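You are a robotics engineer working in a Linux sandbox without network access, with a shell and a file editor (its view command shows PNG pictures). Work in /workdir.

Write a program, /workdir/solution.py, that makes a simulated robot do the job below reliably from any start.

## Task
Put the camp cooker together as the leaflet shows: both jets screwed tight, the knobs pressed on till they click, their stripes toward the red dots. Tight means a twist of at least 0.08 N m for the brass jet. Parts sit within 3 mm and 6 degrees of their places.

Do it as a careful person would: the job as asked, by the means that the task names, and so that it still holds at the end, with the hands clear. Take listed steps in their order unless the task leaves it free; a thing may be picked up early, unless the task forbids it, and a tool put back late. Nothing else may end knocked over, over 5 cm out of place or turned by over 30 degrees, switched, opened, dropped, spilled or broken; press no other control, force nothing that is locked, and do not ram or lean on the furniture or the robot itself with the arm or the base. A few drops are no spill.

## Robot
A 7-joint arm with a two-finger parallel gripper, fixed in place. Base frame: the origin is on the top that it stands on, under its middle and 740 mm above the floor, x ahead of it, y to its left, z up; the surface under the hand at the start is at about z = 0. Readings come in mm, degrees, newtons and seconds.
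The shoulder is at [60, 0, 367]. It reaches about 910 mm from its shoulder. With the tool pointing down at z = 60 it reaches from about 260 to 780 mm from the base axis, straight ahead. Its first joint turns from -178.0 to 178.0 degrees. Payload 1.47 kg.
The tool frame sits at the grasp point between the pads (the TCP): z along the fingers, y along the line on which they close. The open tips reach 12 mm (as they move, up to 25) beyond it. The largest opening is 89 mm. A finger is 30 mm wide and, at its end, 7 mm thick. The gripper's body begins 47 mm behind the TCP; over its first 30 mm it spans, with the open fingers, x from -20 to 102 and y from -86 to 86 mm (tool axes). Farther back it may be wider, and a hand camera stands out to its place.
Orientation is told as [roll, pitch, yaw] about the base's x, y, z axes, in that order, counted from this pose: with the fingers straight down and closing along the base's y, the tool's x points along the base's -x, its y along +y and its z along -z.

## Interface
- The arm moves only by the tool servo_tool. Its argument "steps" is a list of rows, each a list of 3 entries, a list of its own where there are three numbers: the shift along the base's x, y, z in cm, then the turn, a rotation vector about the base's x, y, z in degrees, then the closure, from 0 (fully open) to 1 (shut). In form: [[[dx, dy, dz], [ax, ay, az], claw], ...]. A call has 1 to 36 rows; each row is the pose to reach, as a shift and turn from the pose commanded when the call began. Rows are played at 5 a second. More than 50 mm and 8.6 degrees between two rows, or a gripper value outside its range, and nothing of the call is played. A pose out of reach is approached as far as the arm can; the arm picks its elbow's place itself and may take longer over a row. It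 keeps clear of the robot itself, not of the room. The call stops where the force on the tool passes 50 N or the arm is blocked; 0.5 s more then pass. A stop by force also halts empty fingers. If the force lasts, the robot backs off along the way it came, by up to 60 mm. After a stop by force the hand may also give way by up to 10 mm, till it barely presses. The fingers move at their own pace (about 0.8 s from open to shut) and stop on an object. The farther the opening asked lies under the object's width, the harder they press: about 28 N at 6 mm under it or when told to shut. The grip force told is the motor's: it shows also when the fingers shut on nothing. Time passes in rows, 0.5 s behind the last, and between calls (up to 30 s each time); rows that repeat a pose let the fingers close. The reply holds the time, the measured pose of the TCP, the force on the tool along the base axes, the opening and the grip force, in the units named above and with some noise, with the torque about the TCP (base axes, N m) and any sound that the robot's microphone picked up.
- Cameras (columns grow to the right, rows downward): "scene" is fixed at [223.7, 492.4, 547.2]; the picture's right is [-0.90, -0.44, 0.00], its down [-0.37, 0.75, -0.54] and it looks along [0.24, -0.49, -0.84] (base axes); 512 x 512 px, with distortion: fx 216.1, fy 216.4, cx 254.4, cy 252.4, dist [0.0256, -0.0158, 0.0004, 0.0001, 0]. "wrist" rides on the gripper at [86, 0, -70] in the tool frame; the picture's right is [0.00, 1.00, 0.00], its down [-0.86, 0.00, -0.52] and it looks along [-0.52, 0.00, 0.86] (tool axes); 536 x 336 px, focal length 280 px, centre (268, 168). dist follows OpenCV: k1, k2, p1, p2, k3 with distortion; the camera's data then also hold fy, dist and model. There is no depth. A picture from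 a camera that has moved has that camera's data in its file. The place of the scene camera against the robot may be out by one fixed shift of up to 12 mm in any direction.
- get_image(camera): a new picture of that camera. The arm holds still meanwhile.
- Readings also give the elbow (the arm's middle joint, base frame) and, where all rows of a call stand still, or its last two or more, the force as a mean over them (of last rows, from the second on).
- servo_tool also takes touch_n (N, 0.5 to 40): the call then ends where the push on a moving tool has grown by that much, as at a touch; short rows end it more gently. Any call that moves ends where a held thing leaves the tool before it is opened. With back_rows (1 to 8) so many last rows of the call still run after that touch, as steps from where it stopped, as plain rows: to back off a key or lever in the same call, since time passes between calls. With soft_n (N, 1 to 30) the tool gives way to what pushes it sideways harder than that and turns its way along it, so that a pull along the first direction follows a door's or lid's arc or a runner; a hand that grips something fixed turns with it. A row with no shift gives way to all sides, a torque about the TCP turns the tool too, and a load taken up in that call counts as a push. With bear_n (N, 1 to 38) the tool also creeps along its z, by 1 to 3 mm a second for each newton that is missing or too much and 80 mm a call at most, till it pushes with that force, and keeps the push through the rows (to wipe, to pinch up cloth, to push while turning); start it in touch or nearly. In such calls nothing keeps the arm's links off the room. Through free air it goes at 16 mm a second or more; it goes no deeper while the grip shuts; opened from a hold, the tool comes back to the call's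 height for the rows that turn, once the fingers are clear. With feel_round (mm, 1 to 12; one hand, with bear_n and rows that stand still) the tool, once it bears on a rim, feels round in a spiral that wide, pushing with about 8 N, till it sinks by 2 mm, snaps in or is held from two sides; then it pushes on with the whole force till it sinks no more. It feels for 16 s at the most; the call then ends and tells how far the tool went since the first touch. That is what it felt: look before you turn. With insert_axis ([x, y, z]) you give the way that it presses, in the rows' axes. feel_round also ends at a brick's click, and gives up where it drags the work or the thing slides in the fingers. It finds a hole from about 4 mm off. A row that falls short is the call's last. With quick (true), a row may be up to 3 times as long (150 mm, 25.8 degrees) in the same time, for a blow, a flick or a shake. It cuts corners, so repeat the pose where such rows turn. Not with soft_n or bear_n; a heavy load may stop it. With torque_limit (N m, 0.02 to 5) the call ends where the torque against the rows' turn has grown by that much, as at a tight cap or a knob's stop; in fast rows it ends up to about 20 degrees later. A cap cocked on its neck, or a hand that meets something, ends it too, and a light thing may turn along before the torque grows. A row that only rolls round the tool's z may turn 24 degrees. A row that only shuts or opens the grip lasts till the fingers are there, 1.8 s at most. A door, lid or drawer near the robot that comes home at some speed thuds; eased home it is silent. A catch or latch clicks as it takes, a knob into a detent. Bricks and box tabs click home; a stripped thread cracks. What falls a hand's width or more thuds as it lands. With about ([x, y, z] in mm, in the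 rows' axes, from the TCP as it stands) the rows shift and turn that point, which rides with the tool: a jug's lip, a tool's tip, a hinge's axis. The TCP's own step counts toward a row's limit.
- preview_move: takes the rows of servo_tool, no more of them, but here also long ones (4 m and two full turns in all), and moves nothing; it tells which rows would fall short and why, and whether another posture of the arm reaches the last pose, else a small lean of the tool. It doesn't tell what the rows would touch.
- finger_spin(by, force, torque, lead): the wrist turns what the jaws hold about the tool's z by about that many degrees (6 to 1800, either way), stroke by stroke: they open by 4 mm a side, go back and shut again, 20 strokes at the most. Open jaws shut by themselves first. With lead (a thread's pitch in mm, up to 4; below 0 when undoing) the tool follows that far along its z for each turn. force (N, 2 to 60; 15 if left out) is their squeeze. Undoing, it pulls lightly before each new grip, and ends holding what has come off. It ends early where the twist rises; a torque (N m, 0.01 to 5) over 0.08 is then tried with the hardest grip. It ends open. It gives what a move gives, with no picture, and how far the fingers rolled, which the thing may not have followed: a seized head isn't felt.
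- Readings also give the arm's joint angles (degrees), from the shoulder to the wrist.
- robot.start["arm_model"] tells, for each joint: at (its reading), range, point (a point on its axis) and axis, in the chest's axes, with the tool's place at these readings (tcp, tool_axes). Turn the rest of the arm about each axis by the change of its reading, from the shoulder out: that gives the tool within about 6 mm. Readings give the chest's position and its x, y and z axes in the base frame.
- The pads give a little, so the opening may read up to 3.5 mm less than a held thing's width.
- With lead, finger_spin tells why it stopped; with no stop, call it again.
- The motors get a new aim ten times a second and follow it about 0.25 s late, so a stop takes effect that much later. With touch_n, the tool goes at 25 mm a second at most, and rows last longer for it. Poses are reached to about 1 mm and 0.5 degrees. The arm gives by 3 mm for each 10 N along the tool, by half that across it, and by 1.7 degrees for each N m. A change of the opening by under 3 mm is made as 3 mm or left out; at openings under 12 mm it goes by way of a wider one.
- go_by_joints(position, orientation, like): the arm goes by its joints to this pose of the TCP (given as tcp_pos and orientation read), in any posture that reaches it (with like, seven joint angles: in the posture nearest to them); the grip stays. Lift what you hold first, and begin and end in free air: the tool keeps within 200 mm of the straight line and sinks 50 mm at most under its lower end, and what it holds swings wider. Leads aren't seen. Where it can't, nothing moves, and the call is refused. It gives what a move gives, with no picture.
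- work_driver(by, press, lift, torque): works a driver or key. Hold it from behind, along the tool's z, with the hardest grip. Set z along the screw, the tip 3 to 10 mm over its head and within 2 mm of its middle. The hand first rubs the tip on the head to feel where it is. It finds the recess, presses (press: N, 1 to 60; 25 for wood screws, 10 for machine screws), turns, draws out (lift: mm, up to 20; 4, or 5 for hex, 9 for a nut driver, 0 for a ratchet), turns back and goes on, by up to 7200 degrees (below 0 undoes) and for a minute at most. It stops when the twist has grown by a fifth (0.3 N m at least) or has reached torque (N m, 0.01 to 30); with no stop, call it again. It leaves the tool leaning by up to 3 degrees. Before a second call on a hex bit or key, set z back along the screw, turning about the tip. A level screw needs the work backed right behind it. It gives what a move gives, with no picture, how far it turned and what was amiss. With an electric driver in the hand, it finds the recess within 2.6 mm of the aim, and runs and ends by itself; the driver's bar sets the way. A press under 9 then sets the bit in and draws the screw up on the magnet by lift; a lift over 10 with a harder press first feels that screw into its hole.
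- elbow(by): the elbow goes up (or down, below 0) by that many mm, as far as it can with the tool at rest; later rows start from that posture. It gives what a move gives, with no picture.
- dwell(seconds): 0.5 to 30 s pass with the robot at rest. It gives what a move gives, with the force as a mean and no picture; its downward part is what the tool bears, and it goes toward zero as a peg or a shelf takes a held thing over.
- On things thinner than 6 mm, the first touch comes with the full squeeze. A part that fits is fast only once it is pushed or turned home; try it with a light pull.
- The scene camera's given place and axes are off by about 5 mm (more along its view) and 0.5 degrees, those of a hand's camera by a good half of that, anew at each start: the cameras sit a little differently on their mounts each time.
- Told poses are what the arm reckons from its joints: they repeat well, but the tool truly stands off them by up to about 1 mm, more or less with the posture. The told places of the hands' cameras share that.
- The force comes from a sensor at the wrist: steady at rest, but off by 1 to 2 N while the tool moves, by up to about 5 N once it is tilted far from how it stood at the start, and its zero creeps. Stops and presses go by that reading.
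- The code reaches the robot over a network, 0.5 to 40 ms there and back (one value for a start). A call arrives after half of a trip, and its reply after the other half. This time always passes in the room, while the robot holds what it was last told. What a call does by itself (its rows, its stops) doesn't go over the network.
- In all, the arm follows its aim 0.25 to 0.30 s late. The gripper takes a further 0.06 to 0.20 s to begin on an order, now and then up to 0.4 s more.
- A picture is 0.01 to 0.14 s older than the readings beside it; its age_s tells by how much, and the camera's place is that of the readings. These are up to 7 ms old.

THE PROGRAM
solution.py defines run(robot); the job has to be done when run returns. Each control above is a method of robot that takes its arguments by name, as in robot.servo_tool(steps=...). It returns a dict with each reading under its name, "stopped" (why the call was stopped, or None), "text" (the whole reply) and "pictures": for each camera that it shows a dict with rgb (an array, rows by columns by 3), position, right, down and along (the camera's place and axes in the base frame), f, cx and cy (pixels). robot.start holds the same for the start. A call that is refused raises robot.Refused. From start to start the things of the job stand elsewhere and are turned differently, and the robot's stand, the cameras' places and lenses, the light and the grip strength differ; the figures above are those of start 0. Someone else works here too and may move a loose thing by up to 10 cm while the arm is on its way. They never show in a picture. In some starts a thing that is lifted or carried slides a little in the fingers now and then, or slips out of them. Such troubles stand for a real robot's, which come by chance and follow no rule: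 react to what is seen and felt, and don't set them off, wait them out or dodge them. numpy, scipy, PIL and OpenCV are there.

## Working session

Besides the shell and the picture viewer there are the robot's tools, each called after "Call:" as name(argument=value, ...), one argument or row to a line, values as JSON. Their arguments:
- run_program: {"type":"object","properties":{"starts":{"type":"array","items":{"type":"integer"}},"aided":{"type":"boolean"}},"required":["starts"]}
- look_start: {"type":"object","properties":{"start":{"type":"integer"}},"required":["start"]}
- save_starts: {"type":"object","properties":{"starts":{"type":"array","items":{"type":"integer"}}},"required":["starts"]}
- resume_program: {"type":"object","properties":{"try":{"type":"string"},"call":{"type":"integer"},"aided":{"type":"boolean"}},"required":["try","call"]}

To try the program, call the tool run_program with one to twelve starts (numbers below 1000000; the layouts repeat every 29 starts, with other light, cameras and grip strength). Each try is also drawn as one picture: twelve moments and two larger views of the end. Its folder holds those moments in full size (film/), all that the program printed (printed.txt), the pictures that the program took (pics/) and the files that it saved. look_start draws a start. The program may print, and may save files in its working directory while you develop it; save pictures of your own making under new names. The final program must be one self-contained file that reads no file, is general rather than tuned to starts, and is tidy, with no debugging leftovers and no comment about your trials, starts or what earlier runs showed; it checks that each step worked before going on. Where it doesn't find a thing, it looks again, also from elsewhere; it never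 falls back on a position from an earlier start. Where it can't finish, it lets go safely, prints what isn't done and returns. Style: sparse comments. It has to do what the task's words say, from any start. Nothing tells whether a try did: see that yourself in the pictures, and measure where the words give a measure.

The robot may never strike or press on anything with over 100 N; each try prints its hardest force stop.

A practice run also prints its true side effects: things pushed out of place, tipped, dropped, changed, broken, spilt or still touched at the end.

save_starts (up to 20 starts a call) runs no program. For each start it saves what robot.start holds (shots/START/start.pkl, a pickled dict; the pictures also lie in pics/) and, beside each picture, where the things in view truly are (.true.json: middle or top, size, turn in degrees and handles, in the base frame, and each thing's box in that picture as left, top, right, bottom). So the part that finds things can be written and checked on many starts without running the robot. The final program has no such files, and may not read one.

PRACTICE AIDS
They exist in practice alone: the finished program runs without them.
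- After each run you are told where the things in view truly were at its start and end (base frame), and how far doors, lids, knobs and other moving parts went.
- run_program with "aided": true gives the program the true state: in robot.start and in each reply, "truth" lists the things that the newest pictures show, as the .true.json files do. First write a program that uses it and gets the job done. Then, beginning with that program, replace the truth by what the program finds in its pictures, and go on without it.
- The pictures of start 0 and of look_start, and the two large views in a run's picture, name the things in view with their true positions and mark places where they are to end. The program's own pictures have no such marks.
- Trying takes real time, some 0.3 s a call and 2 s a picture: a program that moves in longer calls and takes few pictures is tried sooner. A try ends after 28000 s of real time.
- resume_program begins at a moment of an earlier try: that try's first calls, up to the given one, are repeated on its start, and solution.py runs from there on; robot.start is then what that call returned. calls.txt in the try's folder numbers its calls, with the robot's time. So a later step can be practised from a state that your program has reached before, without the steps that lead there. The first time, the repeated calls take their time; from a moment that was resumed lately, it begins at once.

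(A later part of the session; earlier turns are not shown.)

```bash
cd /workdir && wc -l src/* && diff -r src_bak11 src
```

```text
   259 src/a_arm.py
   157 src/b_view.py
    95 src/c_shapes.py
    61 src/d_case.py
   120 src/e_parts.py
   124 src/f_find.py
   152 src/f_stray.py
   198 src/g_room.py
   161 src/g_stray.py
   713 src/h_job.py
  2040 total
diff -r src_bak11/g_stray.py src/g_stray.py
101,107c101,111
< def plan_bead_grip(frame, case, spin, blocks):
<     """Takes a shield that leans on the cooker by its bead, beyond the slot's end; the hand stays steeper, clear of the burner."""
<     steeper = nudged(frame, np.array([0, 0, 0, 0, 10, 0]), case._replace(p=frame.place(82 * UP)))
<     hold = Hold(frame.local(case.place([WALL, WALL_Y - 53, DECK]))[0] * unit(spin)[0], 0, 71, 0, 6, 0)
<     poses = [pose_of(steeper * tool_at(grasp_pose(hold, upright(0, 0), spin, lean))) for lean in LEANS]
<     cost, pose = min(((abs(pose.lean) / 3 + awkwardness(pose, 18, blocks), pose) for pose in poses), key=lambda option: option[0])
<     return pose if cost < np.inf else None
---
> def plan_bead_grip(frame, blocks):
>     """Takes a leaning shield by its bead; the hand may stay a little steeper, clear of what the shield leans on."""
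>     best, bead = (np.inf, None), frame._replace(p=frame.place(82 * UP))
>     for steeper in (0, 10):
>         shield = nudged(frame, np.array([0, 0, 0, -steeper * np.sign(frame.R[2, 1]), 0, 0]), bead)
>         for x in range(-63, 64, 9):
>             for grasp in (grasp_pose(Hold(x, 0, 71, 0, 6, 0), upright(0, 0), spin, lean) for spin in (0, 180) for lean in range(-30, 31, 6)):
>                 pose = pose_of(shield * tool_at(grasp))
>                 cost = abs(x) / 8 + abs(grasp.lean) / 2 + steeper / 3 + awkwardness(pose, 18, blocks)
>                 best = min(best, (cost, pose), key=lambda option: option[0])
>     return best[1]
diff -r src_bak11/h_job.py src/h_job.py
577,584c577,583
<     def standing_pose(self, plan):
<         held = self.load.held
<         return pose_of(plan.part.frame * upright(0, 0, 0, plan.take + 180 * (held.R[0, 0] < 0)) * held.inverse())
< 
<     def regrip(self, plan):
<         """Stands the held shield on the table, where the fingers keep it from falling, and takes a deep grip on its middle."""
<         arm, deep = self.arm, grasp_pose(plan.hold, plan.part.frame, plan.take, plan.lean)
<         arm.touch(raised(self.standing_pose(plan), -15), 1.5, 4)
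---
>     def regrip(self, seat):
>         """Stands the held shield on the table, where the fingers keep it from falling, and seats it with a new, deep grip."""
>         arm, held = self.arm, self.load.held
>         plan = plan_stand(arm.tool.p, self.case * seat, self.blocks(), self.table)
>         standing = pose_of(plan.part.frame * upright(0, 0, 0, plan.take + 180 * (held.R[0, 0] < 0)) * held.inverse())
>         self.travel(raised(standing, SHIELD.sag + 10))
>         arm.touch(raised(standing, -15), 1.5, 4)
587c586
<         arm.touch(raised(deep, 25), 3, 3)
---
>         arm.touch(raised(grasp_pose(plan.hold, plan.part.frame, plan.take, plan.lean), 25), 3, 3)
589,594d587
< 
<     def try_again(self, seat):
<         """Seats the shield that is still in the hand, after a new grip."""
<         plan = plan_stand(self.arm.tool.p, self.case * seat, self.blocks(), self.table)
<         self.travel(raised(self.standing_pose(plan), SHIELD.sag + 10))
<         self.regrip(plan)
597,598c590
<     def seat_leaning(self, frame, pose, plan, seat):
<         """Takes the leaning shield by its bead and stands it clear of the wall for a new grip."""
---
>     def take_by_bead(self, frame, pose):
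600c592
<         arm.claw = 1 - 18 / 89
---
>         arm.claw, self.hemmed_in = 1 - 18 / 89, True
604,607c596,599
<         arm.line(raised(pose, 8), 3)
<         arm.line(raised(self.standing_pose(plan), 7), 5)
<         self.regrip(plan)
<         self.seat(plan, seat)
---
>         if arm.touch(shifted(pose, 15 * (UP + frame.R[:, 2])), 3, 10):
>             self.let_go()
>             raise Trouble('the fallen wind shield is caught')
>         self.hemmed_in = False
618,625c610,615
<         """Does the next thing that a fallen shield needs to get clear, lean against the cooker, and be seated from there."""
<         foot, top = self.case.local(frame.place([0 * UP, 82 * UP]))
<         if frame.tilt < 30 and top[0] < WALL < foot[0] - 16 and max(abs(foot[1] - WALL_Y), abs(top[1] - WALL_Y)) < 25:
<             stand, resting = upright(*self.case.place([WALL + 65, 10, 0])[:2], 0, frame.yaw), raised(frame, -frame.p[2])
<             plan = plan_seating(Part(SHIELD, stand), self.case * seat, self.blocks())
<             pose = plan.hold and plan_bead_grip(resting, self.case, plan.take, self.blocks())
<             if pose:
<                 return self.seat_leaning(resting, pose, plan, seat)
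---
>         """Does the next thing that a fallen shield needs to get clear, lean against the cooker, and be taken by its bead."""
>         frame = raised(frame, -frame.p[2] * (frame.p[2] < 4 and frame.tilt < 58))
>         pose = frame.tilt < 58 and not self.hemmed_in and plan_bead_grip(frame, self.blocks())
>         if pose:
>             return self.take_by_bead(frame, pose)
>         self.hemmed_in = False
661c651
<             return self.try_again(seat)
---
>             return self.regrip(seat)
```

```bash
cd /workdir; cat build.sh
```

```text
#!/bin/bash
# usage: build.sh [extra.py]  -> solution.py
cd /workdir; cat src/[a-z]_*.py $1 > solution.py; python3 -c "import solution"
```

```bash
cd /workdir; sed -n 1,400p src/h_job.py
```

```text
# ---------------------------------------------------------------- the job

STEPS = ([(kind, upright(x, y, z, yaw)) for kinds, y, z, yaw in (
    ((JET, JET), BURNER_Y, 69, 0), ((DISH, DISH), BURNER_Y, DECK, 0), (RINGS, BURNER_Y, 57.3, 0), (CAPS, BURNER_Y, 84.7, 0),
    ((SUPPORT, SUPPORT), BURNER_Y, DECK, 0), ((KNOB, KNOB), SPINDLE_Y, 57.5, 90)) for kind, x in zip(kinds, SIDES)]
    + [(SHIELD, upright(x, y, DECK, yaw)) for x, y, yaw in SLOTS])
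TIGHT = 0.08
OFFSETS = np.array([(x, y, 0) for x in np.arange(-4, 4.1, 0.4) for y in np.arange(-5.2, 5.3, 0.4)])
# A load: its kind, its frame in the tool's, its width, and the pose in which it was taken.
Load = namedtuple('Load', 'kind held width source')


class Job:
    def __init__(self, robot):
        self.robot, self.arm = robot, Arm(robot)
        self.mount, self.front, self.case, self.leaflet = np.zeros(9), facing(0), None, None
        self.loose, self.table, self.rack, self.ruled_out, self.waiting = [], [], [], [], []
        self.todo, self.done = list(STEPS), []
        self.load, self.astray = None, None
        self.lost, self.fresh, self.hemmed_in = True, False, False

    def look(self):
        view = View(self.robot.get_image(camera='wrist')['pictures']['wrist'], self.arm.tool, self.arm.width)
        view.correct(self.mount)
        return view

    def blocks(self, without=None):
        rows = [np.array(STAND_BLOCKS + self.waiting, float)]
        rows += [blocks_at(part.kind.blocks, part.frame) for part in self.loose + self.rack if part is not without]
        if self.case:
            rows += [blocks_at(CASE_BLOCKS, self.case)] + [blocks_at(kind.blocks, self.case * seat) for kind, seat in self.done]
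        if self.leaflet:
            rows.append(blocks_at(LEAFLET_BLOCKS, self.leaflet))
        return np.vstack(rows)

    def missing(self):
        """The kinds of the parts whose places aren't known."""
        kinds = [kind for kind, _ in self.todo]
        known = [part.kind for part in (*self.loose, self.load) if part] + [SHIELD] * len(self.waiting)
        return [kind for kind in kinds if kinds.count(kind) > known.count(kind)]

    def travel(self, goal):
        """A load goes slowly, low and over bare table, so that it comes to no harm if it slips."""
        arm, load, blocks = self.arm, self.load, self.blocks()
        centre, points, gait = np.zeros(3), hand_points(max(arm.width, 89 * (1 - arm.claw))), EMPTY
        if load:
            centre, points = load.held.place(BODIES[load.kind].middle), np.vstack([points, load.held.place(load.kind.points)])
            gait = LADEN._replace(over=LADEN.over + load.kind.sag, berth=LADEN.berth + max(load.kind.half))
        elif self.astray is not None:
            blocks = np.vstack([blocks, (*self.astray[:2], 0, 0, 0, 110, ground(self.case, self.astray) + 85)])
        gait = gait._replace(floor=max([gait.floor] + [kind.height + 30 for kind in self.missing()]))
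        arm.glide(route(arm.pose, eased(goal), centre, points, blocks, gait), gait.step)

    # ------------------------------------------------------------ looking round

    def look_round(self):
        """Pictures of the whole table from above: an outer arc and an inner one, which end short of the stand's post."""
        arm, views = self.arm, []
        side = 1 if polar(arm.tool.p)[1] < self.front.yaw else -1
        arm.follow(rise(arm.pose, 370))
        for radius, z, lean, span in ((470, 370, -28, 76), (390, 330, -5, -70)):
            for heading in self.front.yaw + side * np.linspace(-span, span, 5):
                arm.hop(Pose(from_polar(radius, np.clip(heading, -160, 98), z), heading, lean))
                views.append(self.look())
        return views

    def look_from(self, pose):
        """A picture from the pose, or from as near to it as the arm can fold."""
        try:
            self.travel(raised(pose, max(clear_height(pose, hand_points(self.arm.width), self.blocks(), EMPTY) - pose.p[2], 0)))
        except Trouble:
            if not self.arm.cramped:
                raise
        view = self.look()
        self.arm.untangle()
        return view

    def look_at(self, point):
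        """Close pictures of a point from several sides."""
        bearing, side, views = polar(point)[1], -100 if twist(self.arm.pose) < -30 else 100, []
        for heading, lean, height in ((side, -10, 170), (0, -20, 190), (0, 10, 130), (-side, -10, 170)):
            R = axes(bearing + heading, lean)
            camera, sight = R @ [86, 0, -70], R @ [-0.39, 0, 0.93]
            views.append(self.look_from(Pose(point + sight * (height + camera[2]) / sight[2] - camera, bearing + heading, lean)))
        return views

    def look_at_case(self, case):
        """The pictures also tell how the camera sits on its mount."""
        views = self.look_at(case.p + DECK * UP)
        found = [(view, frame) for view in views for frame, merit in [find_case([view], [case])] if merit > 0.25]
        if len(found) < 3:
            raise Trouble('the cooker does not show clearly')
        views, frames = zip(*found)
        self.case, self.mount = calibrate(case_shape, frames, views)
        return list(views)

    def find_cooker(self):
        """Returns the cooker's frame, and pictures of the table that are centred on the side where it stands."""
        for bearing in (self.front.yaw, 70, -90, 0):
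            self.front = facing(bearing)
            views = self.look_round()
            peaks = TopView(views, self.front, (0, -550), (750, 550)).peaks(SOCKETS, 2)
            guesses = [peak * upright(0, 0, 0, yaw) * upright(0, -BURNER_Y) for _, peak in peaks for yaw in (0, 180)]
            case, merit = find_case(views, guesses + [self.case] * bool(self.case))
            if merit > 0.2:
                ahead = polar(case.p)[1] + np.clip(wrap(case.yaw + 90 - polar(case.p)[1], 180), -45, 45)
                if abs(ahead - bearing) > 20:
                    self.front = facing(ahead)
                    views = self.look_round()
                return case, views
        raise Trouble('the cooker was not found')

    def survey(self):
        """Finds the cooker, the leaflet and the parts that are still to be fitted."""
        self.arm.jaws(89)
        case, views = self.find_cooker()
        settled = self.mount.any() and close_to(case, self.case, 5, 1.5)
        self.case = self.case if settled else case
        self.leaflet = self.find_leaflet(TopView(views, self.front, (150, -500), (850, 500)))
        if not settled:
            views += self.look_at_case(case)
            for view in views:
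                view.correct(self.mount)
        top = TopView(views, self.front, (-150, -800), (850, 800))
        self.loose = find_parts(top, [kind for kind, _ in self.todo], self.open_table(top), self.ruled_out)
        self.table += [part.frame.p for part in self.loose] + [self.case.p]
        if self.leaflet:
            self.table += list(self.leaflet.place([(-200, 60, 0), (200, 60, 0)]))
        self.rack += [Part(RACK, part.frame) for part in self.loose if part.kind is SHIELD]
        self.lost, self.fresh = False, True
        if len(self.loose) == len(self.todo):
            self.astray = None

    def find_leaflet(self, top):
        x = top.cells[..., 0]
        peaks = top.peaks(LEAFLET, 1, (x > 400) & (x < 680) & self.open_table(top, leaflet=False))
        return peaks[0][1] if peaks else self.leaflet

    def open_table(self, top, leaflet=True):
        points = top.points
        taken = np.all(np.abs(self.case.local(points)[..., :2]) < [186, 110], axis=-1)
        taken |= (points[..., 0] < 130) & (np.abs(points[..., 1] - 42) < 167)
        if leaflet and self.leaflet:
            x, y, _ = np.moveaxis(self.leaflet.local(points), -1, 0)
            taken |= (np.abs(x) < 212) & (y > 0)
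        return ~taken

    def find_again(self, part, view):
        """Where the part is now; it may have been moved a little way."""
        kind = part.kind
        fits = [fit(kind.shape, part.frame * upright(0, aside), [view], (5, 5, 0, 0, 0, 6 * bool(kind.symmetry)), reaches)
                for aside in (0, -2, 2) for reaches in ((10, 7, 5, 3, 2, 1.5), (4, 3, 2, 1.5))]
        frame, share = max(fits, key=lambda found: found[1])
        unmoved = close_to(part.frame, frame, 4.5 if kind is SHIELD else 3, 2.5)
        if share > (0.42 if unmoved else 0.6) and (kind is not KNOB or stripe_light(frame, [view]) > 0.4):
            return frame
        if kind is SHIELD:
            if share > 0.3 and self.fresh:
                return frame
            raise Lost('the shields are not where they were')
        top = TopView([view], upright(*part.frame.p[:2]), (-190, -190), (190, 190))
        others = [other.frame.p for other in self.loose if other is not part]
        found = [new.frame for new in find_parts(top, [kind] * 4, self.open_table(top), self.ruled_out)
                 if all(np.linalg.norm((new.frame.p - p)[:2]) > 15 for p in others)]
        if not found:
            self.ruled_out.append(part)
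            raise Lost(f'the {kind.name} is not where it was')
        return min(found, key=lambda frame: np.linalg.norm(frame.p - part.frame.p))

    def spot(self, views, point, reach):
        (kind, seat), known = self.todo[0], self.loose + self.rack + [Part(kind, self.case * seat) for kind, seat in self.done]
        return find_stray(kind, views, point, reach, self.front, self.case, known, self.case * seat)

    def seek(self, kind, point):
        """Looks closely round a point, and again where the part seems to lie; returns (merit, frame, views)."""
        for reach in (210, 40):
            views = self.look_at(point * [1, 1, 0] + (ground(self.case, point) + 10) * UP)
            merit, frame = self.spot(views, point, reach)
            point, before = frame.place(BODIES[kind].middle) if frame else point, point
            if np.linalg.norm((point - before)[:2]) < 45:
                break
        return merit, frame, views

    def search(self, kind):
        """Finds a part that has fallen or gone missing, however it lies; one that stands ready is noted as loose."""
        self.arm.jaws(89)
        merit, frame, views = (0, None, []) if self.astray is None else self.seek(kind, self.astray)
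        if merit < 1.25:
            _, guess = self.spot(self.look_round(), self.front.place([300, 0, 0]), 800)
            if guess:
                merit, frame, views = max((merit, frame, views), self.seek(kind, guess.p), key=lambda found: found[0])
        if merit < 0.8:
            raise Trouble(f'no {kind.name} was found')
        racked = kind is SHIELD and any(np.linalg.norm(frame.p - bay.frame.p) < 45 for bay in self.rack)
        self.astray, rest = frame.place(BODIES[kind].middle), RACK_FLOOR * racked
        if frame.tilt < 9 and abs(frame.p[2] - rest) < 3.5:
            self.loose.append(Part(kind, measure(kind, upright(*frame.p[:2], rest, frame.yaw), views)[0]))
            self.astray = None
        return frame

    # ------------------------------------------------------------ taking a part

    def choose(self, kind, seat):
        parts = [part for part in self.loose if part.kind is kind]
        plans = [plan_seating(part, seat, self.blocks(part)) for part in parts]
        if kind is SHIELD and all(plan.hold is None for plan in plans):
            plans = [plan_move(part, seat, self.blocks(part), kind.spare_holds, kind.leans) for part in parts]
        elif kind is not SHIELD and min(plan.cost for plan in plans) > 2 * DETOUR:
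            plans += [plan_detour(part, seat, self.blocks(part), self.table) for part in parts]
        return min(plans, key=lambda plan: plan.cost)

    def approach(self, kind, seat):
        """Stands over a part of the kind, and returns a plan that fits where the part is seen now."""
        for _ in range(4):
            plan = self.choose(kind, seat)
            if plan.hold is None:
                return plan
            self.arm.claw = 1 - (plan.hold.width + kind.slack) / 89
            pose = outside(grasp_pose(plan.hold, plan.part.frame, plan.take, plan.lean), hand_points(plan.hold.width + kind.slack))
            self.travel(side_look(plan.part.frame) if kind is SHIELD else raised(pose, 65))
            part = Part(kind, self.find_again(plan.part, self.look()))
            self.loose = [part if other is plan.part else other for other in self.loose]
            if close_to(plan.part.frame, part.frame, 8, 10):
                return plan._replace(part=part)
        raise Trouble(f'the {kind.name} is seen in a different place each time')

    def take(self, plan):
        kind, pose = plan.part.kind, grasp_pose(plan.hold, plan.part.frame, plan.take, plan.lean)
        if kind is SHIELD:
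            self.travel(raised(pose, 70))
        way = [raised(q, kind.height - plan.hold.tips + 8) for q in (outside(pose, hand_points(self.arm.width)), pose, pose)]
        self.arm.follow(self.arm.through(way, 20))
        self.grip(plan)

    def shut(self, kind, frame, width, tolerance=2.5):
        """Shuts the fingers on a part at the frame."""
        arm = self.arm
        arm.jaws(80 * (width > 80))
        arm.play([arm.pose])
        if abs(arm.width - width) > tolerance:
            raise Trouble(f'the {kind.name} was not gripped')
        self.load = Load(kind, arm.tool.inverse() * frame, arm.width, arm.pose)

    def grip(self, plan):
        """Goes down over the part, grips it, sees how it sits in the fingers and lifts it."""
        arm, (kind, before) = self.arm, plan.part
        pose = grasp_pose(plan.hold, before, plan.take, plan.lean)
        self.loose, self.astray, self.fresh = [part for part in self.loose if part is not plan.part], before.p, False
        if arm.touch(pose, 3):
            raise Lost(f'something is in the way of the {kind.name}')
        self.shut(kind, before, plan.hold.width)
        view = self.look()
        if kind is SHIELD:
            after, share = before * upright(bead_shift(before, view), 0), 1
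        else:
            after, share = fit(kind.shape, before, [view], (1, 1, 0, 0, 0, 2 * bool(kind.symmetry)), (6, 4, 3, 2, 1.5))
        first, second, meant = view.tool.local(before.p), view.tool.local(after.p), tool_at(pose).inverse() * before
        x, _, z = first if share < 0.6 else second if abs(second[0] - first[0]) > 1.5 else (first + second) / 2
        held = arm.tool.inverse() * view.tool * Frame(np.array([x, meant.p[1], z]), meant.R)
        clear = outside(pose, np.vstack([hand_points(arm.width), held.place(kind.points)]))
        self.load = self.load._replace(held=held, source=clear)
        arm.line(raised(clear, 26 if kind is SHIELD else 5), 8)

    def let_go(self):
        """Opens a little and draws back upward; returns the frame at which the part was left."""
        arm, load = self.arm, self.load
        frame, self.load = arm.tool * load.held, None
        self.astray = frame.place(BODIES[load.kind].middle)
        arm.jaws(load.width + load.kind.slack)
        top = frame.place(load.kind.points)[:, 2].max()
        arm.play(straight(arm.pose, raised(arm.pose, max(top + 6 - lowest(arm.pose, hand_points(arm.width)), 0)), 10))
        return frame

    def set_down(self, pose):
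        self.travel(raised(pose, 40))
        self.arm.touch(raised(pose, -4), 3)
        return self.let_go()

    # ------------------------------------------------------------ fitting a part

    def pose_at(self, seat, heading, lean):
        """The tool's pose, near the given heading and lean, that stands the held part at the seat."""
        kind, held = self.load.kind, self.load.held
        R = axes(heading, lean) @ held.R
        lean -= np.degrees(np.arcsin(R[:, 2] @ unit(heading)))
        if kind.symmetry:
            heading -= wrap(Frame(seat.p, R).yaw - seat.yaw, kind.symmetry)
        return Pose(seat.p - axes(heading, lean) @ held.p, heading, lean)

    def holding(self):
        return self.load is not None and self.arm.width > max(self.load.width - 2.5, 0.8)

    def check_load(self, view):
        """The part may have slid down or swung aside in the fingers."""
        load, tool = self.load, self.arm.tool
        if not self.holding():
            raise Trouble(f'the {load.kind.name} slipped out of the fingers')
        pads = upright(*tool.place([0, 0, 15]), self.arm.pose.heading)
        fits = [fit(load.kind.shape, raised(tool * load.held, -down), [view], (0, 1, 4, 0, 0, 0), (8, 6, 4, 3, 2, 1.5), pads)
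                for down in ((0,) if load.kind is SHIELD else (0, 5, 10))]
        frame, share = max(fits, key=lambda found: found[1] + 0.2 * (found is fits[0]))
        _, aside, slide = (frame.p - tool.place(load.held.p)) @ pads.R
        self.note_slide(pads.R @ [0, aside * (share > 0.5), slide * (slide < -1)])

    def note_slide(self, way):
        self.load = self.load._replace(held=shifted(self.load.held, way @ self.arm.tool.R))

    def gauge(self, pose):
        """Feels how low a shield hangs, by setting it down across the walls of its slot."""
        arm, across = self.arm, raised(pose, SHIELD.entry)._replace(heading=pose.heading + 7)
        arm.line(raised(across, SHIELD.sag + 10))
        if not arm.touch(raised(across, -14), 1.5, 3):
            raise Trouble('the wind shield meets nothing at its slot')
        self.note_slide((across.p - arm.tool.p) * UP)
        arm.line(raised(arm.pose, 6))

    def check_case(self, view):
        start = upright(*self.case.p[:2], 0, self.case.yaw)
        case, share = fit(case_shape, start, [view], (3, 3, 0.5, 0.05, 0.05, 0.5), (8, 5, 3, 2, 1.5))
        if share < 0.28:
            found, merit = find_case([view])
            case = found if merit > 0.15 else start
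        self.case = case

    def sink(self, aim):
        """Goes down till the held part rests, giving way to a sloping mouth; returns the tool's height over the aim."""
        arm, calm = self.arm, self.arm.force
        for _ in range(5):
            if not arm.touch(raised(aim, -6), 1.0, 3.0):
                raise Trouble(f'the {self.load.kind.name} meets nothing at its seat')
            height, push = arm.tool.p[2] - aim.p[2], (arm.force - calm) * [1, 1, 0]
            if not 2 < height < self.load.kind.entry - 1.2 or np.linalg.norm(push) < 0.7:
                break
            aim = aim._replace(p=arm.tool.p - height * UP + 0.8 * push / np.linalg.norm(push))
            arm.follow([raised(aim, height)] * 2)
        return height

    def lower(self, pose):
        """Lowers the held part into its seat; where it catches, tries the likeliest offset not yet tried."""
        arm, kind = self.arm, self.load.kind
        R = turn('z', pose.heading)
        likely = np.exp(-0.5 * ((OFFSETS / [1.5, 2.5 if kind is SHIELD else 1.2, 1]) ** 2).sum(1))
        height = kind.entry + 7
        for _ in range(16):
            aim = shifted(pose, R @ OFFSETS[likely.argmax()])
            arm.line(raised(aim, height))
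            caught = self.sink(aim)
            if caught < min(kind.entry / 2, 5 + kind.sag):
                return
            reached = (arm.tool.p - pose.p) @ R
            likely *= 1 - 0.9 * np.exp(-0.5 * (((OFFSETS - reached) / [0.8, 1.5 if kind is SHIELD else 0.8, np.inf]) ** 2).sum(1))
            height = max(caught, kind.entry) + 3
            arm.follow([raised(arm.pose, height - caught)])
        raise Trouble(f'the {kind.name} does not go into its seat')

    def thread(self, pose):
        """Feels the held part onto its stud or spindle."""
        arm, kind = self.arm, self.load.kind
        for offset in ((0, 0), (3, 0), (-3, 0), (0, 3), (0, -3)):
            arm.line(shifted(pose, turn('z', pose.heading) @ [*offset, kind.entry + 4]), 8)
            found = arm.feel()
            if not self.holding():
                raise Trouble(f'the {kind.name} slipped out of the fingers')
            aside, height = np.linalg.norm((arm.tool.p - pose.p)[:2]), arm.tool.p[2] - pose.p[2]
            if found and aside < 5.5 and -4 < height < 5.5 or arm.touch(raised(arm.pose, kind.entry + 4 - height), 1.5, 8):
                return
        raise Trouble(f'the {kind.name} does not go onto its seat')

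    def screw(self, place):
        """Grips the jet by its top, so that the fingertips stay off the burner as it goes down."""
        arm, self.load, self.astray = self.arm, None, place.p

        def open_at(tips):
            arm.jaws(25)
            arm.line(Pose(np.array([*arm.pose.p[:2], place.p[2] + tips + finger_reach(16)]), arm.pose.heading, 0.0))

        for tips in (9, 7.5, 6.5, 6.5, 6.5):
            open_at(tips)
            reply = arm.read(self.robot.finger_spin(by=720, lead=1.0, torque=0.12))
            arm.aim, arm.claw = arm.tool, 1 - arm.width / 89
            if 'twist' in (reply['stopped'] or ''):
                open_at(5.5)
                if self.tighten() > 1.25 * TIGHT:
                    self.note_done()
                    arm.jaws(34)
                    return arm.follow(rise(arm.pose, arm.pose.p[2] + 40))
        raise Trouble('the jet does not get tight')

    def tighten(self):
        """Turns the jet on in small steps, and returns the greatest twist that it bore at rest."""
        arm, borne = self.arm, 0.0
        arm.line(arm.pose._replace(heading=arm.pose.heading + max(0.0, -60 - twist(arm.pose))))
        pose, calm = arm.pose, arm.torque
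        arm.jaws(0)
        for angle in np.arange(1.5, 100, 1.5):
            stopped = arm.play([pose._replace(heading=pose.heading - angle)] * 2)
            borne = max(borne, arm.torque - calm)
            if stopped or borne > 1.8 * TIGHT:
```

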